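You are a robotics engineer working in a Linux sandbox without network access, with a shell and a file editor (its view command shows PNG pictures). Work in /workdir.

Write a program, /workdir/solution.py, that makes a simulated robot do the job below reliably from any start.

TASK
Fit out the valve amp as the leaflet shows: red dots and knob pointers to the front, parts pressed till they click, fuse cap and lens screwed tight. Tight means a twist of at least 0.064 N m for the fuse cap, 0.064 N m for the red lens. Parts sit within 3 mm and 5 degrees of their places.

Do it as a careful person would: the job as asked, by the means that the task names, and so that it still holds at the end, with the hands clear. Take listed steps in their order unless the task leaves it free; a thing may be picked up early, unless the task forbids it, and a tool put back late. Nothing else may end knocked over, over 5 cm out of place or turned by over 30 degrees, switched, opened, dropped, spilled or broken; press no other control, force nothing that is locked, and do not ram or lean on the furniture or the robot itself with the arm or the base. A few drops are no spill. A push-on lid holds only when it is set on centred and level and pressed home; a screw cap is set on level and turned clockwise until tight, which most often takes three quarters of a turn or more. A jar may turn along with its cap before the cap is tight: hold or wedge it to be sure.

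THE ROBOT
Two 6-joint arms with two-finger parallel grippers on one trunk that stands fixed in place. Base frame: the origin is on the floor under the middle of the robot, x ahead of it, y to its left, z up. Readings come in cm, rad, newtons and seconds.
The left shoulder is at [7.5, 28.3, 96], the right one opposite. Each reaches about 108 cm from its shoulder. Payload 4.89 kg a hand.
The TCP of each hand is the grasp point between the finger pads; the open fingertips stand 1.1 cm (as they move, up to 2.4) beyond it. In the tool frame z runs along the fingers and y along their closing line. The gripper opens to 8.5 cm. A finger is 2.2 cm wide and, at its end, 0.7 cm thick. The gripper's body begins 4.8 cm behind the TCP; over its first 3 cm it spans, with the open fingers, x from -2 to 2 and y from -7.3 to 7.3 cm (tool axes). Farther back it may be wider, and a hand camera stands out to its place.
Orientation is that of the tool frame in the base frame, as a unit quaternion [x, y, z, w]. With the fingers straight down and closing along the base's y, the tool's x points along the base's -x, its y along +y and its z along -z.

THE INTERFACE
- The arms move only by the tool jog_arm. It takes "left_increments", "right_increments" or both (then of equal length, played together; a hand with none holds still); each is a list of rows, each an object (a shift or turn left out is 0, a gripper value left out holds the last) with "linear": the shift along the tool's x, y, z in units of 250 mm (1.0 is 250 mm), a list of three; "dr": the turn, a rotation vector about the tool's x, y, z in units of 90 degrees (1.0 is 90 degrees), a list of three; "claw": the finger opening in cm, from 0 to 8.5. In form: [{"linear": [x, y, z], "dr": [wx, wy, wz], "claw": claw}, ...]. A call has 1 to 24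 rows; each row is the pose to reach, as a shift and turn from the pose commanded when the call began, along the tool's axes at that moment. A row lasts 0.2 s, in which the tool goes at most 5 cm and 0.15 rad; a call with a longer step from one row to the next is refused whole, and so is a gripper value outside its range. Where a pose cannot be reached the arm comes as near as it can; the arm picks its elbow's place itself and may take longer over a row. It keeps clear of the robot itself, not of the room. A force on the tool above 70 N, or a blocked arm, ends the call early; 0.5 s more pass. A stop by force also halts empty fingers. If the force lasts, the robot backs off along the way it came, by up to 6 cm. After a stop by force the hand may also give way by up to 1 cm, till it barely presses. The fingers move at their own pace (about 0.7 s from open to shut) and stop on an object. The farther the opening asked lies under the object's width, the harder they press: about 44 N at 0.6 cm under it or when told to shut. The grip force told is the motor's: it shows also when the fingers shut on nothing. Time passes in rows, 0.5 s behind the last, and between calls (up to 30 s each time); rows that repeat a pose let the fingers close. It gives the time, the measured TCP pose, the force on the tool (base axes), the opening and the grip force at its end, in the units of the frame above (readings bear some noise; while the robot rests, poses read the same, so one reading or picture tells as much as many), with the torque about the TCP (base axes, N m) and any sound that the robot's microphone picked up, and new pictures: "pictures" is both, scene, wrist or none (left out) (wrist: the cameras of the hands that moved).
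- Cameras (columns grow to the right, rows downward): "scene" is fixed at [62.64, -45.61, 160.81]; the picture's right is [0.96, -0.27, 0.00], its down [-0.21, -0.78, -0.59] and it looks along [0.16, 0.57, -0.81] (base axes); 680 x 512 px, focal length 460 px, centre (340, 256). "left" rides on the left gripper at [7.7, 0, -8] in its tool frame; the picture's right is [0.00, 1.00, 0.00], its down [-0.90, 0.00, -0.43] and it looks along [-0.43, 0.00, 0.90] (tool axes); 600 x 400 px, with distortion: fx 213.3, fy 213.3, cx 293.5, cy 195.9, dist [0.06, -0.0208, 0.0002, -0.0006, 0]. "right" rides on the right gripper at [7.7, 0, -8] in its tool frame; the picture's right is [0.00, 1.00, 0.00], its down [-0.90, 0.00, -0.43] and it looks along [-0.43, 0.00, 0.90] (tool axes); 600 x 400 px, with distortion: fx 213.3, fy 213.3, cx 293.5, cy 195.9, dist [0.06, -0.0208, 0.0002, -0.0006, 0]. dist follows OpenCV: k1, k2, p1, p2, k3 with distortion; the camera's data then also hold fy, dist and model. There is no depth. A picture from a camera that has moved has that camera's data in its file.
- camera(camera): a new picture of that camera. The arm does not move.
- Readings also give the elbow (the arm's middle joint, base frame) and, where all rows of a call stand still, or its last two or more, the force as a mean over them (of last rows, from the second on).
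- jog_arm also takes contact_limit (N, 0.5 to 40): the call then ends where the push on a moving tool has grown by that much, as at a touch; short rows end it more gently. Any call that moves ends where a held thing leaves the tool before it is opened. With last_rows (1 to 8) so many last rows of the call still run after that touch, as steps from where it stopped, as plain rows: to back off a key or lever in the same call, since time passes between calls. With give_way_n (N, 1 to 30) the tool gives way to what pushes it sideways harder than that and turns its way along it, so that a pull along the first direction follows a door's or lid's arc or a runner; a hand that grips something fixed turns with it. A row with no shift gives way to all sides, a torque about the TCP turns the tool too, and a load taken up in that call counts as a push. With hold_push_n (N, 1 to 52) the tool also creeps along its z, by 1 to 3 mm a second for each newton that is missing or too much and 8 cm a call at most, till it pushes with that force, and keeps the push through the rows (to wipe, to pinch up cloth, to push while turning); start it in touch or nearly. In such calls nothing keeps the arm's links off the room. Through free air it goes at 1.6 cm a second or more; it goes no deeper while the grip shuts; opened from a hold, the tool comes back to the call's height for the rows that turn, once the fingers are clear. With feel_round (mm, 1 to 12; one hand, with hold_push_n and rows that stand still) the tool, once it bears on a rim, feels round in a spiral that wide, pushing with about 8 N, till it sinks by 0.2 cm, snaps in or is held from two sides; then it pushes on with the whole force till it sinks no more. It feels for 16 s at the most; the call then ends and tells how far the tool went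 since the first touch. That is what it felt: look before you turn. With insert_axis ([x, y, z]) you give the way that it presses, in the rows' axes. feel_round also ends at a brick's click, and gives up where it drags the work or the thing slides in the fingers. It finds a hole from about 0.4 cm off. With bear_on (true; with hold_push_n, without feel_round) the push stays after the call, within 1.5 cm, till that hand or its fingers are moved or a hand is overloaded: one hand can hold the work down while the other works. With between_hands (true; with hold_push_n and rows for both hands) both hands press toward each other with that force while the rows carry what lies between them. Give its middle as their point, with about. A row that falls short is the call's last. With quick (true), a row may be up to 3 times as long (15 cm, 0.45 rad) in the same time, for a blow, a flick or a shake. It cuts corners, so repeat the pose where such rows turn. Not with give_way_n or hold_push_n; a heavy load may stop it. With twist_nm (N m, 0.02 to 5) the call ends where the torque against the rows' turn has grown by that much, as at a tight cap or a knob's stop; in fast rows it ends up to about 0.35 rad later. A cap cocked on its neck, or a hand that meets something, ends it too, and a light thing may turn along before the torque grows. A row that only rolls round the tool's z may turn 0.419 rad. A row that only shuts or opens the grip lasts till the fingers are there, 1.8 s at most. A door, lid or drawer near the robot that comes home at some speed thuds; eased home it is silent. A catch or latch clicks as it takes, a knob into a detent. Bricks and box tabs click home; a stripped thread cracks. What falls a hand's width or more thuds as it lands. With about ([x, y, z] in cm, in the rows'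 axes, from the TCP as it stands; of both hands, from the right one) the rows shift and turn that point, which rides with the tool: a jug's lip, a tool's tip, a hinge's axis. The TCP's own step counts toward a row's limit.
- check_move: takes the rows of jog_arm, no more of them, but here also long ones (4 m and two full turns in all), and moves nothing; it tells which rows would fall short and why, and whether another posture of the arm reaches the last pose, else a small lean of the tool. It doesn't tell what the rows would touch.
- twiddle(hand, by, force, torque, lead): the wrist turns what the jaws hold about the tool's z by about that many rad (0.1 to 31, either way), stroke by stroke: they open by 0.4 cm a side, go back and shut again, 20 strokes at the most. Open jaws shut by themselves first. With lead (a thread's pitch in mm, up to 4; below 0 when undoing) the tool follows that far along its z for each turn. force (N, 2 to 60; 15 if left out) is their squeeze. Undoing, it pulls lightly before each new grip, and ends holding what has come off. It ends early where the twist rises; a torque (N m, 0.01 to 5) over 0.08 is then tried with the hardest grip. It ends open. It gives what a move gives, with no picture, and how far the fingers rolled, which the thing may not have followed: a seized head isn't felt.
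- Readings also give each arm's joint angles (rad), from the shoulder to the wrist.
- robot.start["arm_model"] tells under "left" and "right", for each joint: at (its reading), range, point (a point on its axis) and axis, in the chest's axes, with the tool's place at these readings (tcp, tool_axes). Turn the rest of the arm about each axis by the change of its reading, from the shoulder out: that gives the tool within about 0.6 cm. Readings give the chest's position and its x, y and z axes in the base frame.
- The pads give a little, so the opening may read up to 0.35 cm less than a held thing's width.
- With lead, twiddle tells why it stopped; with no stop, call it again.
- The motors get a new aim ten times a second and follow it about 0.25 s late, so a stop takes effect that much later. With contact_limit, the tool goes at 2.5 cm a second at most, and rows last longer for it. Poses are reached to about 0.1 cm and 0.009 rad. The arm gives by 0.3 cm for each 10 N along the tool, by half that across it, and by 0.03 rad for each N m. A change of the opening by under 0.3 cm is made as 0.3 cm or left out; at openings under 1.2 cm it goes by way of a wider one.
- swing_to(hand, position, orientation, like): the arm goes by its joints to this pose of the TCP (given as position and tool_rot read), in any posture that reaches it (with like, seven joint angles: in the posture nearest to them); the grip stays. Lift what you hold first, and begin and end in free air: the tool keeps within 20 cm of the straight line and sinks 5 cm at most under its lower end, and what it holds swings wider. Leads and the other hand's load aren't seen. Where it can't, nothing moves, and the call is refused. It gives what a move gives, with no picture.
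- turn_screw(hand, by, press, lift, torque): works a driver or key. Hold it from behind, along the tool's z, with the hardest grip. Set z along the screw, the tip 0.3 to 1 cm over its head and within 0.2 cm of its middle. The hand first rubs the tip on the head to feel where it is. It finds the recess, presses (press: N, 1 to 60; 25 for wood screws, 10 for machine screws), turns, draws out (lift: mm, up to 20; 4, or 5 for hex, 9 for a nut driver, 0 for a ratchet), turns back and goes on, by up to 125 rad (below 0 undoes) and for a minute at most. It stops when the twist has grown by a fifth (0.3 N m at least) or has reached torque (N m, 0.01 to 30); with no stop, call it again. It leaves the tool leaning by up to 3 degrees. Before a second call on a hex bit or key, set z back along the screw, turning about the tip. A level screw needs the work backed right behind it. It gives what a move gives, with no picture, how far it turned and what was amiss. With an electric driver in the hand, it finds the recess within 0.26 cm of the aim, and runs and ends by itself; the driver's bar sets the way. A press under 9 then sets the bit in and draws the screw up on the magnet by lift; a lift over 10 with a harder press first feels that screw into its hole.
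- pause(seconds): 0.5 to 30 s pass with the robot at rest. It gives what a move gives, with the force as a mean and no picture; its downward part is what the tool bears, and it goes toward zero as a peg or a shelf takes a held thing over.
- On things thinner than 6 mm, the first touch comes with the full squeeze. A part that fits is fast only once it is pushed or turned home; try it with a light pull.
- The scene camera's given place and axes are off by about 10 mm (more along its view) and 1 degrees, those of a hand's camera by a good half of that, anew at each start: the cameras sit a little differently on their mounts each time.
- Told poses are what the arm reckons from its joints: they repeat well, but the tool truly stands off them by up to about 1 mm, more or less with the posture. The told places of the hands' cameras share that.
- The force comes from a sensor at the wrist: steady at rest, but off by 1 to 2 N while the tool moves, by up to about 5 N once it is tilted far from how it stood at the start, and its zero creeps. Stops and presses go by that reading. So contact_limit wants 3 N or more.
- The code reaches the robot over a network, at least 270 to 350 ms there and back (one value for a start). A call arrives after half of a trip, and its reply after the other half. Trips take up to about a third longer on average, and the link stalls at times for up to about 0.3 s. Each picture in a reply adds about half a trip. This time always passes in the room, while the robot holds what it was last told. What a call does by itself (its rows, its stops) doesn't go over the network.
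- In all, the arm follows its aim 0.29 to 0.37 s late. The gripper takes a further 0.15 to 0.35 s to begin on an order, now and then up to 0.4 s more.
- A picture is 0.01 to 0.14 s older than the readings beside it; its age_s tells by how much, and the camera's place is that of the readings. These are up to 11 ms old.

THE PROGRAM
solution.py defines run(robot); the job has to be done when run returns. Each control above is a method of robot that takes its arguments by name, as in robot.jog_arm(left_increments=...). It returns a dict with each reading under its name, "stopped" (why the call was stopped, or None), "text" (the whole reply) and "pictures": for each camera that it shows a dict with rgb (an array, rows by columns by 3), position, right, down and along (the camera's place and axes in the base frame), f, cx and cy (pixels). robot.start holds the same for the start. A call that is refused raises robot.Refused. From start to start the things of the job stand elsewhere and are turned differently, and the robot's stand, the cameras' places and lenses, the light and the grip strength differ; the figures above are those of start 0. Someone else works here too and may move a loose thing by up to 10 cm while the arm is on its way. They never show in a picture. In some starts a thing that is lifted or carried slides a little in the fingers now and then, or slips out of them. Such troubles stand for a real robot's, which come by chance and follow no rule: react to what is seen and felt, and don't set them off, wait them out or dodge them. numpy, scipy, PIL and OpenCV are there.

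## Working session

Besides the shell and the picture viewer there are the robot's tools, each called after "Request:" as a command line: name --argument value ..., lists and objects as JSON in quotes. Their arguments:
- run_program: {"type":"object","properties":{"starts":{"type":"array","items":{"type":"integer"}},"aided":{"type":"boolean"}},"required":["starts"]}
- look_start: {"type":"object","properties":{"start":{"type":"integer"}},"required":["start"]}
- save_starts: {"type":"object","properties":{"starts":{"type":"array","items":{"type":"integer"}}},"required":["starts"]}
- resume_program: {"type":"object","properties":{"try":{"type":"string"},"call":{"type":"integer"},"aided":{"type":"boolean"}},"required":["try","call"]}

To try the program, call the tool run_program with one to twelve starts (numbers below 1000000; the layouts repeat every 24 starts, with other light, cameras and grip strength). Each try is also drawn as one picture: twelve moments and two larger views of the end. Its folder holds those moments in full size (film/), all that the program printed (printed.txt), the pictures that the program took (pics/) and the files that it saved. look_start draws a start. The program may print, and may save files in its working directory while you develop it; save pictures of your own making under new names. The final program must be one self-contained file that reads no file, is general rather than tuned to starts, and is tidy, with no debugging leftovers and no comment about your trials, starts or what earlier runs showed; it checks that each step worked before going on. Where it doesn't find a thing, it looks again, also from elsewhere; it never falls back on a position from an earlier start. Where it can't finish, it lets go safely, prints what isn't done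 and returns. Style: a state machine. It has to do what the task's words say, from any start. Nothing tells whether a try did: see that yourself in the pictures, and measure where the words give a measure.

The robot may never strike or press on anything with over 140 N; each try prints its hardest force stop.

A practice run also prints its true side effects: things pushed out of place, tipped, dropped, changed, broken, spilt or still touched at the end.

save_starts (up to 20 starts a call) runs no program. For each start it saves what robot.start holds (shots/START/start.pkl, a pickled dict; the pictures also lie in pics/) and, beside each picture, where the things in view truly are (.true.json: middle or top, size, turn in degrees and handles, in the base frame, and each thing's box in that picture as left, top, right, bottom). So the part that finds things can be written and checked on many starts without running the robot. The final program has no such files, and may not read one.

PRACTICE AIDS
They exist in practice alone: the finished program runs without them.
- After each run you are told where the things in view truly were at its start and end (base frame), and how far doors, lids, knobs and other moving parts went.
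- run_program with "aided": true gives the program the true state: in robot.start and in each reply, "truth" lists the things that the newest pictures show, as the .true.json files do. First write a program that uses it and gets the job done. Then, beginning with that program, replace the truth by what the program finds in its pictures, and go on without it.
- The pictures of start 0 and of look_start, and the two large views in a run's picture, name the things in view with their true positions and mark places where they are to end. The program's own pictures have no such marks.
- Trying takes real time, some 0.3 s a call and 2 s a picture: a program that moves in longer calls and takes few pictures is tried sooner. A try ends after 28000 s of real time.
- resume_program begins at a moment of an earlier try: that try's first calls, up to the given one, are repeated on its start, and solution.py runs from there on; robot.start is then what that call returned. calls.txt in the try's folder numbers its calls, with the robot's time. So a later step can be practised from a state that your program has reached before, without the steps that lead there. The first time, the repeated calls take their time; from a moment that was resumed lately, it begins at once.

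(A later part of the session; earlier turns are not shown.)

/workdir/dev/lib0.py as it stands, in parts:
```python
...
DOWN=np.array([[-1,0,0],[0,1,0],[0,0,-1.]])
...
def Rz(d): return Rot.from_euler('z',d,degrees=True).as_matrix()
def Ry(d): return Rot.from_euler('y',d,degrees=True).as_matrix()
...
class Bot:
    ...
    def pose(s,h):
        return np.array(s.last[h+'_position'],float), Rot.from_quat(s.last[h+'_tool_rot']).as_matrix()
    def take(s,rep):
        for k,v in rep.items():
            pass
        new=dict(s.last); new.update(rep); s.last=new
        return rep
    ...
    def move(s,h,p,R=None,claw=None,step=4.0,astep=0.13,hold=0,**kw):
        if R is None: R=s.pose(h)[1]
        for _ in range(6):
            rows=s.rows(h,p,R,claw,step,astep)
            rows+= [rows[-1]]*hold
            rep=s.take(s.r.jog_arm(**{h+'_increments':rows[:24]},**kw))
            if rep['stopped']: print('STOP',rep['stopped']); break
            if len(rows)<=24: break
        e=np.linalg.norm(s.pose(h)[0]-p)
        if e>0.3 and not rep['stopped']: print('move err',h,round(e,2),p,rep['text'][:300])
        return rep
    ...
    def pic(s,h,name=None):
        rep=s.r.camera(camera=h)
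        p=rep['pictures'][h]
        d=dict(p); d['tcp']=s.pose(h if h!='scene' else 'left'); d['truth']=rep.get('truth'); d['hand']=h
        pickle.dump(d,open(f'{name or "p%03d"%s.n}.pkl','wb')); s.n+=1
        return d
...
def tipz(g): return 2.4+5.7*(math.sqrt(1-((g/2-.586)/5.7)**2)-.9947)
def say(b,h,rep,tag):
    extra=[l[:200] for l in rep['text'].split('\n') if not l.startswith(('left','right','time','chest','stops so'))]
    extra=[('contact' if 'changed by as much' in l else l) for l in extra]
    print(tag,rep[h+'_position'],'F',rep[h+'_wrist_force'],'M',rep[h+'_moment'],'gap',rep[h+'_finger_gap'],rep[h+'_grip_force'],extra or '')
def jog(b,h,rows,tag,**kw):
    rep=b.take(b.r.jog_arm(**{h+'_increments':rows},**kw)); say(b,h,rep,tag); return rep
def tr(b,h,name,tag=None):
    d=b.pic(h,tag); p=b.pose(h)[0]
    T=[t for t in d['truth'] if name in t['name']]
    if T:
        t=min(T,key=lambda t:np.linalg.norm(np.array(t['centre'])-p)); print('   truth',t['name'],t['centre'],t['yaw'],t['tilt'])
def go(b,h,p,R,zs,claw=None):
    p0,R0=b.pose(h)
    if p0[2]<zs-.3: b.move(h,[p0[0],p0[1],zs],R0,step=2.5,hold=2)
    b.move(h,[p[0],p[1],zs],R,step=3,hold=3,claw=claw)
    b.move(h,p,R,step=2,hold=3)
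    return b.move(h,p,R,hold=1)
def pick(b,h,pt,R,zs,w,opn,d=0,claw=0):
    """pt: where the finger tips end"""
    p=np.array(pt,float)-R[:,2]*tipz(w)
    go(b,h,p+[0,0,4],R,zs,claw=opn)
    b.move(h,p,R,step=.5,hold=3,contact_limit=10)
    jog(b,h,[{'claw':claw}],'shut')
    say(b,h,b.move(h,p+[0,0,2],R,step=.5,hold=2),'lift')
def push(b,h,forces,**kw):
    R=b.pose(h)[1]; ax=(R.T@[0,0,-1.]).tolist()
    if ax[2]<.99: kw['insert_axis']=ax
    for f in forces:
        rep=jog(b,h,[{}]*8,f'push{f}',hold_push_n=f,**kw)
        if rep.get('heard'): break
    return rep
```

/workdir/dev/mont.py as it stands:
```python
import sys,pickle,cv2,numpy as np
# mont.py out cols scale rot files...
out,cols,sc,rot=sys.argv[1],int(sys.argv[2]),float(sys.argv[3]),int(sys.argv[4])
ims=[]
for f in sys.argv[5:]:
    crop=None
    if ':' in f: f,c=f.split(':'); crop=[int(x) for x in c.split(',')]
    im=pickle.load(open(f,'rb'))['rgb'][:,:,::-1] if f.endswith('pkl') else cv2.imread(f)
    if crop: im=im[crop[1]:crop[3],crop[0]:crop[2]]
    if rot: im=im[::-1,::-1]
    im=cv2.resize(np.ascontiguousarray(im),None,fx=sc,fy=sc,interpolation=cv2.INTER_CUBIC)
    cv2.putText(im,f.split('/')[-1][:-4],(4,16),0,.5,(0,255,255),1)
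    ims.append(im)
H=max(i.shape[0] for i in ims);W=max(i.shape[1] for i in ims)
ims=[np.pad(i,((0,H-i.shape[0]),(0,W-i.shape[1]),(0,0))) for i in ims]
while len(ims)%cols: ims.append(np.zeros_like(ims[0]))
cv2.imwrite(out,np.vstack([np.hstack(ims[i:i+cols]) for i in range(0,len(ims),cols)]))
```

Request:
run_program --starts '[0]' --aided true

```text
start 0: the program ran to its end; ended at 334 s after 158 calls; force stops 0; side effects: none; picture: runs/007_start0/film.png
truly, at the start (base frame, cm): mains fuse middle [73.0, -12.5, 76.1], turned -90.0 degrees; black power valve middle [88.5, 43.5, 79.2], turned -65.0 degrees; black power valve middle [88.5, 37.0, 79.2], turned -120.0 degrees; brown rectifier valve middle [88.5, 30.5, 79.2], turned -75.0 degrees; can capacitor middle [80.3, 53.3, 75.6], turned 176.0 degrees; can capacitor middle [74.7, 53.2, 75.6], turned 179.0 degrees; small valve middle [73.5, 43.0, 77.5], turned -70.0 degrees; valve shield middle [70.9, -16.1, 77.4], turned 87.0 degrees; small valve middle [73.5, 37.0, 77.5], turned -115.0 degrees; valve shield middle [98.8, -16.1, 75.4], turned 30.0 degrees; small valve middle [73.5, 31.0, 77.5], turned -60.0 degrees; valve shield middle [87.9, -10.7, 75.9], turned 165.0 degrees; cream knob middle [84.3, -11.5, 75.3], turned -60.0 degrees; cream knob middle [84.3, -16.9, 75.3], turned -130.0 degrees; cream knob middle [84.3, -22.3, 75.3], turned -105.0 degrees; cream knob middle [78.8, -11.5, 75.3], turned -40.0 degrees
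truly, at the end (base frame, cm): black power valve middle [87.3, 20.1, 84.3], turned -89.0 degrees; black power valve middle [87.3, 14.3, 84.3], turned -82.0 degrees; brown rectifier valve middle [87.3, 8.5, 84.3], turned -90.0 degrees; can capacitor middle [80.3, 53.3, 75.6], turned 176.0 degrees; can capacitor middle [74.7, 53.2, 75.6], turned 179.0 degrees; small valve middle [79.5, 20.7, 82.6], turned -78.0 degrees; valve shield middle [70.9, -16.1, 77.4], turned 87.0 degrees; small valve middle [79.5, 15.1, 82.6], turned -90.0 degrees; valve shield middle [98.8, -16.1, 75.4], turned 30.0 degrees; small valve middle [79.5, 9.5, 82.6], turned -90.0 degrees; valve shield middle [87.9, -10.7, 75.9], turned 165.0 degrees; cream knob middle [84.3, -11.5, 75.3], turned -60.0 degrees; cream knob middle [84.3, -16.9, 75.3], turned -130.0 degrees; cream knob middle [84.3, -22.3, 75.3], turned -105.0 degrees; cream knob middle [78.8, -11.5, 75.3], turned -40.0 degrees; fuse cap middle [78.5, -16.9, 75.6], turned -90.0 degrees
, -0.36, -1.01]
left_moment: [0.08, -0.01, 0.0]
left_finger_gap: 3.6
left_grip_force: 0.1
left_joint angles: [0.246, 0.845, 0.0, 1.019, 1.861, 1.566
   truth small valve [79.5, 9.5, 82.6] -90.0 0
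== small 1 0.15 0
shut [73.51, 37.06, 79.76] F [-0.3, -0.3, -0.5] M [0.05, -0.03, -0.01] gap 2.04 43.8 
lift [73.47, 36.95, 81.75] F [0.7, -0.9, -0.9] M [0.12, 0.08, 0.0] gap 2.04 43.8 
   truth small valve [79.5, 15.2, 84.9] -90.0 0
STOP stopped in row 11 (left hand): the force on the tool changed by as much as was asked; the commanded pose now lies on the row's line, as far along as the tool got
touch [79.43, 15.2, 85.38] F [0.6, -0.9, -1.9] M [-0.01, 0.01, 0.0] gap 2.04 43.8 ['contact']
   truth small valve [79.5, 15.2, 83.2] -90.0 0
push8 [79.46, 15.09, 84.78] F [-2.9, -3.2, 8.6] M [0.12, 0.12, 0.0] gap 2.04 44.0 ['heard: snap']
open [79.47, 15.07, 84.78] F [0.1, -0.6, -0.8] M [0.1, 0.0, 0.0] gap 3.6 0.1 
move err left 0.56 [79.47 15.07 89.78] time: 288.0
left_position: [79.45, 15.29, 89.27]
left_tool_rot: [-0.002, 1.0, -0.004, 0.001]
left_wrist_force: [-0.4, -0.3, -1.1]
left_mean force: [-0.41, -0.28, -1.01]
left_moment: [0.05, -0.08, -0.01]
left_finger_gap: 3.6
left_grip_force: 0.0
left_joint angles: [0.175, 0.778, 0.0, 1.126, 1.908, 1.
   truth small valve [79.5, 15.1, 82.6] -90.0 0
== small 2 0 12
shut [73.53, 42.98, 79.8] F [-0.4, -0.8, -0.9] M [0.09, -0.08, 0.02] gap 2.04 43.9 
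lift [73.52, 42.95, 81.81] F [0.3, -0.4, -1.6] M [0.06, 0.04, -0.01] gap 2.04 43.7 
   truth small valve [79.5, 20.6, 84.9] -78.0 1
STOP stopped in row 13 (left hand): the force on the tool changed by as much as was asked; the commanded pose now lies on the row's line, as far along as the tool got
touch [79.54, 20.69, 84.94] F [0.1, -0.4, -0.1] M [0.09, -0.04, -0.01] gap 2.04 43.9 ['contact']
   truth small valve [79.5, 20.6, 82.7] -78.0 0
push8 [79.57, 20.69, 84.93] F [0.1, -0.9, 6.7] M [0.15, -0.06, -0.01] gap 2.04 43.4 
push20 [79.53, 20.66, 84.8] F [-5.9, 0.9, 20.3] M [0.2, 0.12, -0.02] gap 2.04 43.7 ['heard: snap']
open [79.53, 20.66, 84.79] F [-0.1, -0.8, -1.2] M [0.1, -0.02, 0.0] gap 3.6 0.1 
move err left 1.06 [79.53 20.66 89.79] time: 324.4
left_position: [79.52, 20.66, 88.73]
left_tool_rot: [-0.104, 0.995, -0.001, 0.003]
left_wrist_force: [0.3, 0.0, -0.5]
left_mean force: [0.0, -0.13, -0.4]
left_moment: [0.0, 0.03, -0.01]
left_finger_gap: 3.6
left_grip_force: 0.1
left_joint angles: [0.106, 0.744, 0.0, 1.203, 1.953, 1.569, 
   truth small valve [79.5, 20.7, 82.6] -78.0 0
```

```bash
cd /workdir; R=$(ls -d runs/*_start0 | tail -1); echo $R; cat $R/printed.txt | cut -c1-330 | head -45
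```

```text
runs/007_start0
== valve 0 0.35 0
shut [88.41, 30.51, 80.96] F [0.6, 1.1, 0.1] M [-0.1, 0.08, 0.01] gap 3.56 43.8 
lift [88.46, 30.45, 82.94] F [0.3, 0.6, -1.1] M [-0.08, 0.04, -0.02] gap 3.56 43.9 
STOP stopped in row 7 (left hand): the force on the tool changed by as much as was asked; the commanded pose now lies on the row's line, as far along as the tool got
touch [87.36, 8.84, 87.01] F [-0.6, -0.3, -1.1] M [0.02, -0.1, -0.01] gap 3.56 43.1 ['contact']
   truth brown rectifier valve [87.4, 8.8, 85.3] -90.0 0
push35 [87.2, 8.48, 86.02] F [-3.3, 1.6, 2.4] M [-0.05, 0.07, 0.0] gap 3.52 43.7 ['the left tool went since the first touch: [-0.13, -0.35, -1.02]', 'heard: snap', 'stopped in row 8 (left hand): it sank and bears again, or is held from two sides; the commanded pose is now the measured one']
   truth brown rectifier valve [87.3, 8.5, 84.3] -90.0 0
open [87.2, 8.48, 86.02] F [0.4, 0.2, 0.0] M [-0.02, 0.05, 0.0] gap 4.4 0.0 
   truth brown rectifier valve [87.3, 8.5, 84.3] -90.0 0
== valve 1 0 8
shut [88.63, 36.93, 80.93] F [0.3, 0.0, -0.6] M [0.0, 0.05, -0.01] gap 2.88 43.6 
lift [88.44, 36.98, 82.9] F [0.1, 0.6, -1.7] M [-0.07, 0.0, -0.01] gap 2.88 43.9 
STOP stopped in row 11 (left hand): the force on the tool changed by as much as was asked; the commanded pose now lies on the row's line, as far along as the tool got
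touch [87.4, 14.3, 86.1] F [0.5, -0.6, 0.2] M [0.12, -0.09, -0.02] gap 2.88 43.5 ['contact']
   truth black power valve [87.3, 14.3, 84.4] -82.0 0
push8 [87.37, 14.31, 86.08] F [0.9, 0.0, 7.6] M [0.03, 0.01, -0.02] gap 2.88 44.3 
push20 [87.43, 14.29, 86.06] F [0.5, -0.1, 19.3] M [0.07, 0.18, -0.01] gap 2.88 44.1 
push30 [87.42, 14.29, 85.99] F [-2.8, 1.2, 28.4] M [0.08, 0.23, -0.01] gap 2.88 44.0 ['heard: snap']
   truth black power valve [87.3, 14.3, 84.3] -82.0 0
open [87.43, 14.54, 86.02] F [-1.7, 5.9, 0.3] M [-0.19, -0.06, -0.11] gap 4.36 0.0 
move err left 1.8 [87.43 14.54 93.02] time: 77.7
left_position: [87.38, 14.27, 91.24]
left_tool_rot: [-0.066, 0.998, -0.004, -0.001]
left_wrist_force: [-0.1, 0.3, -1.4]
left_mean force: [-0.23, 0.29, -0.98]
left_moment: [-0.05, -0.01, -0.02]
left_finger_gap: 4.44
left_grip_force: 0.0
left_joint angles: [0.169, 1.004, 0.0, 0.654, 1.658, 
   truth black power valve [87.3, 14.3, 84.3] -82.0 0
== valve 2 0.2 0
shut [88.49, 43.47, 80.94] F [0.6, 0.0, -0.2] M [0.03, 0.11, 0.0] gap 2.88 43.1 
lift [88.5, 43.49, 82.96] F [0.8, 0.5, -2.2] M [-0.06, 0.11, -0.02] gap 2.88 43.2 
STOP stopped in row 8 (left hand): the force on the tool changed by as much as was asked; the commanded pose now lies on the row's line, as far along as the tool got
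touch [87.3, 20.23, 86.77] F [-0.4, -1.2, -1.1] M [-0.16, 0.05, -0.01] gap 2.88 43.7 ['contact']
   truth black power valve [87.4, 20.2, 85.0] -89.0 1
push8 [87.31, 20.16, 86.13] F [-1.5, -3.2, 7.9] M [-0.03, 0.08, 0.01] gap 2.88 43.7 
push20 [87.33, 20.14, 86.11] F [-4.5, -2.6, 20.1] M [-0.04, 0.21, 0.01] gap 2.88 43.6 
push30 [87.29, 20.08, 86.03] F [-7.6, -3.6, 28.7] M [0.02, 0.26, 0.03] gap 2.88 44.2 ['heard: snap']
   truth black power valve [87.3, 20.1, 84.3] -89.0 0
open [87.3, 20.21, 86.13] F [0.6, 3.8, 1.0] M [-0.27, 0.09, -0.02] gap 4.4 0.0 
move err left 1.75 [87.3  20.21 93.13] time: 116.2
left_position: [87.36, 20.18, 91.38]
left_tool_rot: [-0.003, 1.0, -0.003, 0.003]
```

```bash
cd /workdir; R=runs/007_start0; sed -n '/== cage/,/== small 1/p' $R/printed.txt | grep -v -E "^(left|right)_|^STOP" | cut -c1-250; python3 dev/mont.py v/a.png 3 1.05 1 $R/cage_{held,over,low,done,front}.pkl $R/small{1,done1,2,done2}.pkl
```

```text
== cage
shut [81.49, -27.57, 83.65] F [-0.5, -0.2, 0.3] M [-0.02, 0.05, -0.02] gap 5.2 43.6 
lift [81.53, -27.47, 85.49] F [0.5, -0.5, -1.2] M [0.06, 0.08, 0.0] gap 5.2 43.0 
down [64.5, -2.0, 83.15] F [0.4, 0.0, 0.6] M [-0.06, 0.07, 0.0] gap 5.2 43.7 ['contact']
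open [64.49, -2.0, 83.15] F [0.5, -0.3, 0.4] M [0.04, 0.08, 0.02] gap 7.52 0.0 
shut [64.53, -1.89, 83.11] F [-0.7, 0.4, -0.1] M [0.21, -0.02, 0.06] gap 5.2 43.3 
lift [64.49, -2.08, 85.03] F [-0.1, -0.1, -2.0] M [0.04, -0.02, -0.01] gap 5.2 42.9 
lower [87.36, 14.33, 91.26] F [-0.3, 0.6, -2.7] M [-0.08, -0.04, 0.0] gap 5.2 43.2 
touch [87.29, 14.33, 88.94] F [0.7, 0.0, -0.2] M [-0.09, 0.06, -0.02] gap 5.2 43.4 ['contact']
push8 [87.31, 14.34, 88.92] F [0.3, 0.7, 5.6] M [-0.16, 0.19, -0.01] gap 5.2 43.3 
push20 [87.34, 14.38, 88.83] F [1.3, 2.3, 18.4] M [-0.09, 0.34, 0.04] gap 5.2 44.3 ['heard: snap']
open [87.34, 14.38, 88.83] F [-0.1, 0.3, -1.1] M [-0.04, -0.01, 0.0] gap 7.52 0.1 
move err left 1.15 [87.34 14.38 94.83] time: 209.7
== small 0 0 0
shut [73.42, 31.03, 79.87] F [0.2, -0.5, -0.7] M [0.08, 0.03, 0.02] gap 2.08 43.7 
lift [73.5, 31.03, 81.81] F [0.5, 0.6, -0.9] M [-0.08, 0.06, -0.01] gap 2.08 43.5 
   truth small valve [79.5, 9.5, 84.8] -90.0 1
touch [79.5, 9.48, 84.98] F [1.2, 0.1, 0.9] M [0.04, 0.13, -0.02] gap 2.08 43.3 ['contact']
   truth small valve [79.5, 9.5, 82.7] -90.0 1
push8 [79.54, 9.47, 84.96] F [-0.4, 0.7, 7.7] M [0.1, 0.17, -0.01] gap 2.08 43.6 
push20 [79.48, 9.48, 84.83] F [-4.3, 2.0, 20.2] M [0.11, 0.16, -0.02] gap 2.04 43.5 ['heard: snap']
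open [79.47, 9.47, 84.82] F [0.2, 0.2, 0.2] M [-0.03, 0.02, 0.0] gap 3.6 0.0 
move err left 1.1 [79.47  9.47 89.82] time: 254.4
   truth small valve [79.5, 9.5, 82.6] -90.0 0
== small 1 0.15 0
```

View /workdir/v/a.png

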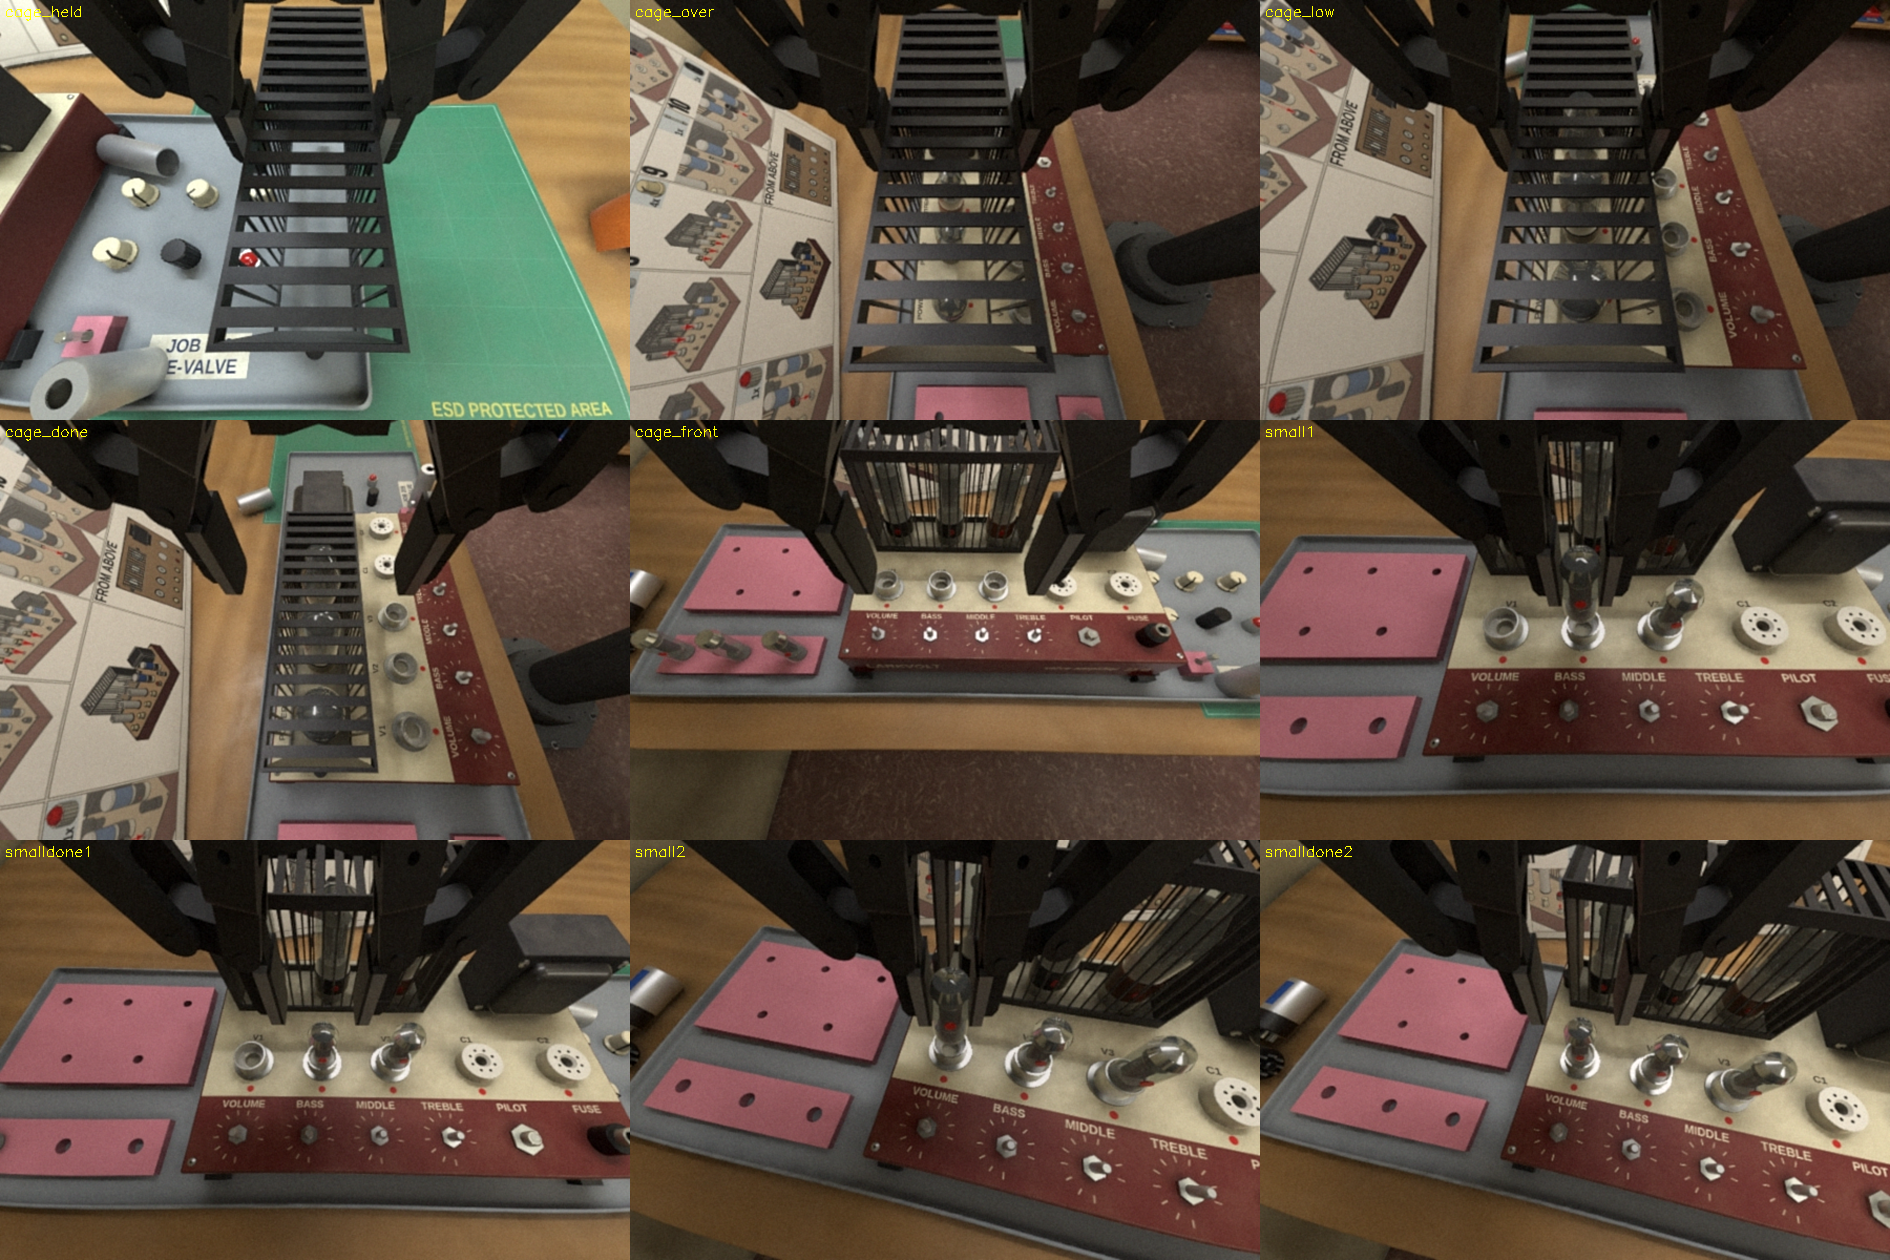

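```bash
cd /workdir
tail -2 runs/007_start0/calls.txt
python3 - <<'E'
s=open('dev/lib0.py').read()
s=s.replace("print('move err',h,round(e,2),p,rep['text'][:300])","print('move err',h,round(e,2))").replace("print('STOP',rep['stopped']); break","print('STOP',rep['stopped'][:90]) if 'as was asked' not in rep['stopped'] else 0; break")
open('dev/lib0.py','w').write(s)
E
cat > dev/e5.py <<'E'
def run(robot):
    b=Bot(robot); h='right'
    go(b,h,[65,-20,95],DOWN,100)
    print('== shield')
    R=Ry(-30)@DOWN
    pick(b,h,[71.4,-16.1,77.8],R,88,2.9,5.0)
    p=np.array([80.0,20.7,77.8+5.3])-R[:,2]*tipz(2.9)
    go(b,h,p+[0,0,6.5],R,92.5); tr(b,h,'shield','shield_over')
    say(b,h,b.move(h,p+[0,0,2],step=.3,contact_limit=4),'lower'); tr(b,h,'shield','shield_low')
    say(b,h,b.move(h,p+[0,0,-1],step=.2,contact_limit=4),'touch'); tr(b,h,'shield')
    push(b,h,[40],feel_round=4)
    jog(b,h,[{'claw':4.2}],'open')
    b.move(h,b.pose(h)[0]-R[:,2]*5,step=1.5,hold=2); tr(b,h,'shield','shield_done')
    for k,(xy,yaw,ty,tilt,dyaw,err) in enumerate([((78.8,-11.5),-40,6,0,0,0),((84.3,-11.5),-60,11,0,25,0),((84.3,-22.3),-105,21,30,0,0),((84.3,-16.9),-130,16,20,0,.2)]):
        print('== knob',k,tilt,dyaw,err)
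        z=74.95+1.1*math.sin(math.radians(tilt))
        pick(b,h,[*xy,z],Rz(yaw+90)@Ry(-tilt)@DOWN,86,1.8,3.2)
        R=Rz(dyaw)@Ry(-tilt)@DOWN
        p=np.array([73.9,ty+err,z+5.5])-R[:,2]*tipz(1.8)
        go(b,h,p+[0,0,2],R,87); tr(b,h,'knob',f'knob{k}')
        say(b,h,b.move(h,p+[0,0,-1],step=.2,contact_limit=4),'touch'); tr(b,h,'knob')
        if k in(1,): push(b,h,(8,20,30))
        else: push(b,h,[35],feel_round=4)
        tr(b,h,'knob')
        jog(b,h,[{'claw':3.0}],'open')
        b.move(h,b.pose(h)[0]+[0,0,5],step=1.5,hold=2); tr(b,h,'knob',f'knobdone{k}')
    print('== fuse')
    pick(b,h,[73,-12.5,76.9],DOWN,85,.6,2.0,claw=.4)
    p=np.array([73.9,-4.5,81.55+2.4+2.4])
    go(b,h,p+[0,0,.8],DOWN,87.5); tr(b,h,'mains','fuse_over')
    say(b,h,b.move(h,p+[0,0,-2.3],step=.2,contact_limit=3),'touch'); tr(b,h,'mains','fuse_low')
    push(b,h,(4,10))
    jog(b,h,[{'claw':2.0}],'open')
    b.move(h,b.pose(h)[0]+[0,0,4],step=1.5,hold=2); tr(b,h,'mains','fuse_done')
E
cat dev/lib0.py dev/e5.py > solution.py
```

```text
157 333.0 s jog_arm
158 334.3 s jog_arm
```

Request:
resume_program --try "runs/007_start0" --call 158 --aided true

```text
start 0: the program ran to its end; ended at 562 s after 114 calls; force stops 0; side effects: none; picture: runs/008_start0/film.png
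truly, at the start (base frame, cm): mains fuse middle [73.0, -12.5, 76.1], turned -90.0 degrees; black power valve middle [88.5, 43.5, 79.2], turned -65.0 degrees; black power valve middle [88.5, 37.0, 79.2], turned -120.0 degrees; brown rectifier valve middle [88.5, 30.5, 79.2], turned -75.0 degrees; can capacitor middle [80.3, 53.3, 75.6], turned 176.0 degrees; can capacitor middle [74.7, 53.2, 75.6], turned 179.0 degrees; small valve middle [73.5, 43.0, 77.5], turned -70.0 degrees; valve shield middle [70.9, -16.1, 77.4], turned 87.0 degrees; small valve middle [73.5, 37.0, 77.5], turned -115.0 degrees; valve shield middle [98.8, -16.1, 75.4], turned 30.0 degrees; small valve middle [73.5, 31.0, 77.5], turned -60.0 degrees; valve shield middle [87.9, -10.7, 75.9], turned 165.0 degrees; cream knob middle [84.3, -11.5, 75.3], turned -60.0 degrees; cream knob middle [84.3, -16.9, 75.3], turned -130.0 degrees; cream knob middle [84.3, -22.3, 75.3], turned -105.0 degrees; cream knob middle [78.8, -11.5, 75.3], turned -40.0 degrees
truly, at the end (base frame, cm): mains fuse middle [73.9, -4.5, 81.3], turned -90.0 degrees; black power valve middle [87.4, 20.1, 84.3], turned -89.0 degrees; black power valve middle [87.3, 14.3, 84.3], turned -82.0 degrees; brown rectifier valve middle [87.3, 8.5, 84.3], turned -90.0 degrees; can capacitor middle [80.3, 53.3, 75.6], turned 176.0 degrees; can capacitor middle [74.7, 53.2, 75.6], turned 179.0 degrees; small valve middle [79.6, 20.7, 82.6], turned -78.0 degrees; valve shield middle [79.6, 20.7, 82.8], turned 78.0 degrees; small valve middle [79.5, 15.1, 82.6], turned -90.0 degrees; valve shield middle [98.8, -16.1, 75.4], turned 30.0 degrees; small valve middle [79.5, 9.5, 82.6], turned -90.0 degrees; valve shield middle [87.9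, -10.7, 75.9], turned 165.0 degrees; cream knob middle [84.3, -11.5, 75.3], turned -60.0 degrees; cream knob middle [74.0, 16.0, 80.8], turned -105.0 degrees; cream knob middle [74.0, 21.0, 80.8], turned -90.0 degrees; cream knob middle [73.9, 6.0, 80.8], turned -90.0 degrees
 F [0.6, -0.2, 0.1] M [0.01, 0.09, 0.0] gap 3.0 0.1 
move err right 1.75
   truth cream knob [73.9, 6.0, 80.8] -90.0 0
== knob 2 30 0 0
shut [83.13, -21.95, 77.66] F [-0.4, -0.1, 0.3] M [0.02, 0.0, 0.01] gap 2.04 44.0 
lift [83.13, -21.95, 79.59] F [-0.1, -0.8, -0.1] M [0.1, 0.0, 0.03] gap 2.04 43.6 
   truth cream knob [73.9, 21.0, 82.8] -90.0 0
touch [72.74, 21.02, 83.26] F [-0.2, -0.5, 0.3] M [0.07, -0.04, 0.04] gap 2.04 43.9 ['contact']
   truth cream knob [74.0, 21.0, 80.9] -90.0 1
push35 [72.61, 20.99, 83.05] F [0.3, -0.4, 1.4] M [0.0, -0.11, 0.02] gap 2.04 43.3 ['the right tool went since the first touch: [-0.13, -0.02, -0.17]', 'heard: snap', 'stopped in row 8 (right hand): it sank and bears again, or is held from two sides; the commanded pose is now the measured one']
   truth cream knob [74.0, 21.0, 80.8] -90.0 0
open [72.59, 21.0, 82.94] F [-0.1, -0.8, -0.6] M [0.09, -0.03, 0.05] gap 2.96 0.1 
   truth cream knob [74.0, 21.0, 80.8] -90.0 0
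== knob 3 20 0 0.2
shut [83.67, -16.35, 77.57] F [0.2, -0.6, 1.0] M [0.07, 0.08, 0.01] gap 2.04 43.4 
lift [83.65, -16.36, 79.6] F [0.2, -0.5, -0.1] M [0.06, 0.03, -0.02] gap 2.04 43.8 
   truth cream knob [73.9, 16.1, 82.8] -104.0 1
touch [73.08, 16.14, 84.09] F [0.0, -1.1, 0.1] M [0.04, 0.05, 0.01] gap 1.96 43.4 ['contact']
   truth cream knob [73.9, 16.1, 81.9] -104.0 1
push35 [73.08, 16.02, 82.94] F [-1.5, -2.1, 1.0] M [0.09, 0.04, 0.11] gap 1.96 44.0 ['the right tool went since the first touch: [-0.02, -0.06, -1.02]', 'heard: snap', 'stopped in row 8 (right hand): it sank and bears again, or is held from two sides; the commanded pose is now the measured one']
   truth cream knob [73.9, 16.0, 80.8] -105.0 0
open [73.08, 16.02, 82.94] F [0.0, -1.1, 0.0] M [0.12, 0.02, 0.04] gap 2.96 0.0 
   truth cream knob [73.9, 16.0, 80.8] -105.0 0
== fuse
shut [72.98, -12.54, 79.35] F [0.7, -0.7, -0.4] M [0.11, 0.09, -0.01] gap 0.64 42.8 
lift [73.01, -12.53, 81.31] F [0.9, -0.8, -0.3] M [0.09, 0.13, -0.03] gap 0.64 42.6 
   truth mains fuse [74.0, -4.5, 83.9] -90.0 1
touch [73.9, -4.55, 84.55] F [0.3, -1.0, 0.9] M [0.13, 0.08, -0.02] gap 0.64 42.9 ['contact']
   truth mains fuse [73.9, -4.6, 81.3] -90.0 1
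push4 [73.91, -4.54, 84.55] F [-0.1, -1.2, 4.3] M [0.12, 0.1, -0.02] gap 0.64 42.8 
push10 [73.92, -4.52, 84.55] F [-1.3, -1.7, 10.2] M [0.11, 0.15, -0.02] gap 0.64 41.8 
open [73.92, -4.53, 84.55] F [0.5, -0.8, -0.1] M [0.1, 0.07, -0.01] gap 2.0 0.2 
move err right 0.48
   truth mains fuse [73.9, -4.5, 81.3] -90.0 0
```

```bash
cd /workdir; R=$(ls -d runs/*_start0* | tail -1); echo $R; cat $R/printed.txt | cut -c1-260 | sed 's/; the commanded pose is now the measured one//' | head -64; tail -1 $R/calls.txt
```

```text
runs/008_start0
== shield
shut [70.24, -16.08, 79.95] F [-0.3, -0.3, -0.2] M [0.05, -0.04, 0.01] gap 2.88 43.9 
lift [70.22, -16.14, 81.77] F [-0.6, -0.3, -1.0] M [0.03, -0.11, 0.0] gap 2.88 43.8 
   truth valve shield [79.4, 20.7, 89.1] 78.0 0
lower [78.79, 20.68, 87.14] F [-0.3, -0.8, -0.4] M [0.1, -0.02, 0.04] gap 2.8 44.0 
   truth valve shield [79.3, 20.7, 84.6] 78.0 0
touch [78.82, 20.69, 86.64] F [-0.9, -0.6, 0.7] M [0.08, -0.07, 0.03] gap 2.8 44.1 ['contact']
   truth valve shield [79.3, 20.7, 84.1] 78.0 0
push40 [78.97, 20.67, 85.33] F [-3.0, 0.1, 2.4] M [-0.04, 0.04, 0.09] gap 2.8 43.5 ['the right tool went since the first touch: [0.2, -0.02, -1.31]', 'heard: snap', 'stopped in row 8 (right hand): it sank and bears again, or is held from two sides; the command
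open [78.97, 20.68, 85.22] F [-0.7, -0.3, -0.4] M [0.03, -0.08, 0.01] gap 4.2 0.0 
   truth valve shield [79.5, 20.7, 82.8] 78.0 0
== knob 0 0 0 0
shut [78.79, -11.48, 77.42] F [0.7, -0.3, 0.6] M [0.05, 0.06, 0.01] gap 2.04 43.8 
lift [78.7, -11.55, 79.3] F [0.3, 0.1, -0.4] M [-0.02, 0.07, -0.03] gap 2.04 43.5 
   truth cream knob [74.0, 6.0, 82.8] -90.0 0
touch [73.94, 6.02, 83.78] F [0.8, -0.8, -0.4] M [0.12, 0.12, 0.02] gap 2.04 44.0 ['contact']
   truth cream knob [74.0, 6.0, 81.7] -90.0 0
push35 [73.89, 5.97, 82.8] F [-2.1, -0.5, 0.8] M [0.04, 0.14, -0.01] gap 2.04 44.0 ['the right tool went since the first touch: [-0.06, -0.05, -0.2]', 'heard: snap', 'stopped in row 8 (right hand): it sank and bears again, or is held from two sides; the comman
   truth cream knob [73.9, 6.0, 80.8] -90.0 0
open [73.9, 5.96, 82.8] F [0.3, -0.5, -0.8] M [0.08, 0.05, -0.01] gap 3.04 0.0 
   truth cream knob [73.9, 6.0, 80.8] -90.0 0
== knob 1 0 25 0
shut [84.29, -11.48, 79.13] F [0.7, -0.5, 0.1] M [0.06, 0.11, -0.03] gap 0.0 34.0 
lift [84.28, -11.49, 79.34] F [0.1, -0.8, -0.5] M [0.11, 0.04, -0.03] gap 0.0 34.2 
   truth cream knob [73.9, 6.0, 80.8] -90.0 0
touch [73.94, 11.0, 83.51] F [0.5, -0.4, 0.4] M [0.02, 0.13, -0.01] gap 0.0 34.3 ['contact']
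   truth cream knob [73.9, 6.0, 80.8] -90.0 0
push8 [73.94, 11.0, 83.5] F [-1.1, -1.6, 8.6] M [-0.02, 0.19, 0.0] gap 0.0 33.8 
push20 [73.94, 11.0, 83.5] F [-4.2, -3.8, 20.9] M [-0.04, 0.23, -0.02] gap 0.0 33.7 
push30 [73.94, 11.01, 83.5] F [-6.1, -5.3, 29.7] M [-0.07, 0.3, -0.01] gap 0.0 34.2 
   truth cream knob [73.9, 6.0, 80.8] -90.0 0
open [74.02, 11.0, 83.49] F [0.6, -0.2, 0.1] M [0.01, 0.09, 0.0] gap 3.0 0.1 
move err right 1.75
   truth cream knob [73.9, 6.0, 80.8] -90.0 0
== knob 2 30 0 0
shut [83.13, -21.95, 77.66] F [-0.4, -0.1, 0.3] M [0.02, 0.0, 0.01] gap 2.04 44.0 
lift [83.13, -21.95, 79.59] F [-0.1, -0.8, -0.1] M [0.1, 0.0, 0.03] gap 2.04 43.6 
   truth cream knob [73.9, 21.0, 82.8] -90.0 0
touch [72.74, 21.02, 83.26] F [-0.2, -0.5, 0.3] M [0.07, -0.04, 0.04] gap 2.04 43.9 ['contact']
   truth cream knob [74.0, 21.0, 80.9] -90.0 1
push35 [72.61, 20.99, 83.05] F [0.3, -0.4, 1.4] M [0.0, -0.11, 0.02] gap 2.04 43.3 ['the right tool went since the first touch: [-0.13, -0.02, -0.17]', 'heard: snap', 'stopped in row 8 (right hand): it sank and bears again, or is held from two sides; the comma
   truth cream knob [74.0, 21.0, 80.8] -90.0 0
open [72.59, 21.0, 82.94] F [-0.1, -0.8, -0.6] M [0.09, -0.03, 0.05] gap 2.96 0.1 
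   truth cream knob [74.0, 21.0, 80.8] -90.0 0
== knob 3 20 0 0.2
shut [83.67, -16.35, 77.57] F [0.2, -0.6, 1.0] M [0.07, 0.08, 0.01] gap 2.04 43.4 
lift [83.65, -16.36, 79.6] F [0.2, -0.5, -0.1] M [0.06, 0.03, -0.02] gap 2.04 43.8 
   truth cream knob [73.9, 16.1, 82.8] -104.0 1
touch [73.08, 16.14, 84.09] F [0.0, -1.1, 0.1] M [0.04, 0.05, 0.01] gap 1.96 43.4 ['contact']
   truth cream knob [73.9, 16.1, 81.9] -104.0 1
push35 [73.08, 16.02, 82.94] F [-1.5, -2.1, 1.0] M [0.09, 0.04, 0.11] gap 1.96 44.0 ['the right tool went since the first touch: [-0.02, -0.06, -1.02]', 'heard: snap', 'stopped in row 8 (right hand): it sank and bears again, or is held from two sides; the comm
   truth cream knob [73.9, 16.0, 80.8] -105.0 0
open [73.08, 16.02, 82.94] F [0.0, -1.1, 0.0] M [0.12, 0.02, 0.04] gap 2.96 0.0 
   truth cream knob [73.9, 16.0, 80.8] -105.0 0
== fuse
shut [72.98, -12.54, 79.35] F [0.7, -0.7, -0.4] M [0.11, 0.09, -0.01] gap 0.64 42.8 
lift [73.01, -12.53, 81.31] F [0.9, -0.8, -0.3] M [0.09, 0.13, -0.03] gap 0.64 42.6 
   truth mains fuse [74.0, -4.5, 83.9] -90.0 1
touch [73.9, -4.55, 84.55] F [0.3, -1.0, 0.9] M [0.13, 0.08, -0.02] gap 0.64 42.9 ['contact']
   truth mains fuse [73.9, -4.6, 81.3] -90.0 1
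push4 [73.91, -4.54, 84.55] F [-0.1, -1.2, 4.3] M [0.12, 0.1, -0.02] gap 0.64 42.8 
push10 [73.92, -4.52, 84.55] F [-1.3, -1.7, 10.2] M [0.11, 0.15, -0.02] gap 0.64 41.8 
open [73.92, -4.53, 84.55] F [0.5, -0.8, -0.1] M [0.1, 0.07, -0.01] gap 2.0 0.2 
move err right 0.48
272 561.2 s camera
```

```bash
cd /workdir
cat > dev/e6.py <<'E'
def run(robot):
    b=Bot(robot); h='right'
    print('== fuse')
    go(b,h,[73.9,-4.5,84.55],DOWN,88,claw=2)
    jog(b,h,[{'claw':0.4}],'shut')
    push(b,h,(15,25,40)); tr(b,h,'mains')
    jog(b,h,[{'claw':2.0}],'open')
    b.move(h,b.pose(h)[0]+[0,0,7],step=1.5,hold=2); tr(b,h,'mains','fuse_done')
    for name,xy,ty,zt,foot in (('fuse cap',(78.5,-16.9),-4.5,75.3,81.55),('lens',(78.5,-22.3),.9,74.75,80.6)):
        print('==',name)
        pick(b,h,[*xy,zt],DOWN,88,1.8,3.2)
        p=np.array([73.9,ty,zt+2.4-74.5+foot])
        go(b,h,p+[0,0,2],DOWN,88); tr(b,h,name,name[:3]+'_over')
        say(b,h,b.move(h,p+[0,0,-1.5],step=.2,contact_limit=4),'touch'); tr(b,h,name)
        jog(b,h,[{}]*6,'push',hold_push_n=5); tr(b,h,name)
        if name=='fuse cap':
            for i in range(4):
                rep=b.take(robot.twiddle(hand=h,by=1.5 if i==0 else 8,force=15,torque=.1,lead=1.0)); say(b,h,rep,'twiddle'); print(rep['time'],rep[h+'_joint angles'][6]); tr(b,h,name)
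                if i and 'twist' in rep['text']: break
        else:
            for i in range(8):
                rows=[{'dr':[0,0,(k+1)*.1/(math.pi/2)]} for k in range(12)]
                rep=jog(b,h,rows,'turn',twist_nm=.1,hold_push_n=4); print(rep['time'],rep[h+'_joint angles'][6])
                if rep['stopped']:
                    say(b,h,b.take(robot.pause(seconds=1)),'pause'); break
                jog(b,h,[{'claw':2.8}],'open'); p=b.pose(h)[0]; b.move(h,p+[0,0,.3],DOWN,hold=2,astep=.14); b.move(h,p,DOWN,hold=2);jog(b,h,[{'claw':0}],'shut')
        jog(b,h,[{'claw':3.0}],'open')
        b.move(h,b.pose(h)[0]+[0,0,5],step=1.5,hold=2); tr(b,h,name,name[:3]+'_done')
    go(b,h,[68,0,86],Ry(-30)@DOWN,90,claw=8.5); b.pic(h,'front')
E
cat dev/lib0.py dev/e6.py > solution.py
```

```text
(no output)
```

Request:
resume_program --try "runs/008_start0" --call 272 --aided true

```text
start 0: the program ran to its end; ended at 883 s after 101 calls; force stops 0; side effects: none; picture: runs/009_start0/film.png
truly, at the start (base frame, cm): mains fuse middle [73.0, -12.5, 76.1], turned -90.0 degrees; black power valve middle [88.5, 43.5, 79.2], turned -65.0 degrees; black power valve middle [88.5, 37.0, 79.2], turned -120.0 degrees; brown rectifier valve middle [88.5, 30.5, 79.2], turned -75.0 degrees; can capacitor middle [80.3, 53.3, 75.6], turned 176.0 degrees; can capacitor middle [74.7, 53.2, 75.6], turned 179.0 degrees; small valve middle [73.5, 43.0, 77.5], turned -70.0 degrees; valve shield middle [70.9, -16.1, 77.4], turned 87.0 degrees; small valve middle [73.5, 37.0, 77.5], turned -115.0 degrees; valve shield middle [98.8, -16.1, 75.4], turned 30.0 degrees; small valve middle [73.5, 31.0, 77.5], turned -60.0 degrees; valve shield middle [87.9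, -10.7, 75.9], turned 165.0 degrees; cream knob middle [84.3, -11.5, 75.3], turned -60.0 degrees; cream knob middle [84.3, -16.9, 75.3], turned -130.0 degrees; cream knob middle [84.3, -22.3, 75.3], turned -105.0 degrees; cream knob middle [78.8, -11.5, 75.3], turned -40.0 degrees
truly, at the end (base frame, cm): mains fuse middle [73.8, -12.8, 76.1], turned -89.0 degrees; black power valve middle [87.8, 19.9, 84.3], turned -89.0 degrees; black power valve middle [87.9, 14.1, 84.3], turned -82.0 degrees; brown rectifier valve middle [88.0, 8.3, 84.3], turned -89.0 degrees; can capacitor middle [80.3, 53.3, 75.6], turned 176.0 degrees; can capacitor middle [74.7, 53.2, 75.6], turned 179.0 degrees; small valve middle [80.0, 20.4, 82.6], turned -77.0 degrees; valve shield middle [80.0, 20.4, 82.8], turned 88.0 degrees; small valve middle [80.1, 14.8, 82.6], turned -89.0 degrees; valve shield middle [98.8, -16.1, 75.4], turned 30.0 degrees; small valve middle [80.2, 9.2, 82.6], turned -89.0 degrees; valve shield middle [88.7, -10.9, 75.9], turned 166.0 degrees; cream knob middle [85.1, -11.7, 75.3], turned -60.0 degrees; cream knob middle [85.1, -17.1, 75.3], turned -130.0 degrees; cream knob middle [70.7, 19.8, 75.8], turned -87.0 degrees; cream knob middle [79.6, -11.8, 75.3], turned -39.0 degrees
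, 84.09] F [0.9, -0.9, -0.5] M [0.13, 0.14, 0.0] gap 2.84 0.0 
== lens
shut [78.48, -22.3, 77.21] F [1.0, -0.2, -0.3] M [0.03, 0.14, -0.02] gap 1.8 44.5 
lift [78.52, -22.31, 79.15] F [1.2, -0.8, -0.4] M [0.12, 0.19, -0.03] gap 1.8 43.8 
touch [73.95, 0.94, 83.3] F [0.6, -0.5, 0.4] M [0.08, 0.1, 0.01] gap 1.8 43.4 ['contact']
push [73.96, 0.95, 83.3] F [0.1, -0.9, 3.8] M [0.04, 0.13, 0.0] gap 1.8 44.1 
turn [73.95, 0.96, 83.32] F [0.2, 0.1, 5.2] M [0.09, 0.12, -0.01] gap 1.8 43.7 
776.3 1.592
open [73.97, 0.96, 83.32] F [1.0, -0.9, -0.2] M [0.11, 0.15, -0.02] gap 2.8 0.0 
shut [73.98, 0.98, 83.81] F [-0.3, -1.3, 8.7] M [0.05, 0.25, -0.03] gap 0.0 34.2 
turn [73.99, 0.98, 83.83] F [1.3, -0.8, 5.5] M [0.1, 0.09, -0.01] gap 0.0 33.9 
789.2 1.593
open [74.0, 0.99, 83.85] F [0.9, -0.8, -0.6] M [0.11, 0.12, -0.03] gap 2.8 0.0 
shut [73.97, 1.04, 83.88] F [0.7, -0.6, -0.5] M [0.07, 0.1, 0.0] gap 0.0 35.6 
turn [74.07, 0.97, 83.94] F [0.7, -1.9, 3.7] M [0.09, 0.14, 0.0] gap 0.0 35.5 
801.6 1.595
open [74.05, 0.95, 83.96] F [1.1, -0.7, -0.6] M [0.09, 0.15, -0.02] gap 2.8 0.1 
shut [74.01, 0.99, 83.99] F [1.2, -0.7, -0.4] M [0.08, 0.18, -0.02] gap 0.0 35.6 
turn [74.11, 1.02, 83.02] F [1.9, 0.0, 3.2] M [0.08, 0.16, 0.02] gap 0.0 35.6 
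813.9 1.59
open [74.04, 0.96, 82.85] F [1.2, -0.6, -0.4] M [0.1, 0.17, -0.01] gap 2.8 0.1 
shut [74.06, 0.95, 82.99] F [0.3, -2.3, 3.9] M [0.1, 0.14, -0.04] gap 0.0 35.5 
turn [74.07, 0.96, 82.99] F [2.6, 0.7, 3.4] M [0.11, 0.07, 0.02] gap 0.0 35.1 
826.0 1.593
open [74.07, 0.97, 82.99] F [0.8, -0.7, -0.4] M [0.1, 0.11, -0.02] gap 2.8 0.0 
shut [74.08, 0.96, 83.01] F [1.2, -0.4, -0.7] M [0.07, 0.19, -0.01] gap 0.0 35.0 
turn [74.1, 0.98, 82.99] F [-0.1, -1.1, 4.0] M [0.15, 0.14, 0.01] gap 0.0 35.4 
838.4 1.599
open [74.1, 0.97, 82.99] F [0.9, -0.8, -0.8] M [0.12, 0.13, -0.01] gap 2.8 0.0 
shut [74.06, 0.94, 83.01] F [1.0, -0.8, 0.2] M [0.08, 0.17, -0.01] gap 0.0 35.5 
turn [74.11, 0.97, 83.0] F [1.1, 1.3, 3.0] M [0.13, 0.18, 0.01] gap 0.0 35.5 
850.9 1.59
open [74.13, 0.97, 83.01] F [1.1, -0.6, -0.7] M [0.1, 0.17, -0.01] gap 2.8 0.2 
shut [74.12, 0.97, 83.0] F [1.2, -0.8, 0.2] M [0.09, 0.21, -0.01] gap 0.0 35.6 
turn [74.14, 0.98, 83.0] F [0.4, -0.9, 3.8] M [0.07, 0.15, 0.01] gap 0.0 35.4 
862.4 1.593
open [74.14, 0.97, 83.0] F [1.1, -0.9, -0.7] M [0.12, 0.16, -0.01] gap 2.8 0.1 
shut [74.15, 0.9, 83.0] F [0.6, -0.3, 0.8] M [0.01, 0.13, -0.01] gap 0.0 35.6 
open [74.15, 0.89, 83.0] F [0.7, -0.6, -0.5] M [0.08, 0.1, -0.01] gap 3.0 0.0
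```

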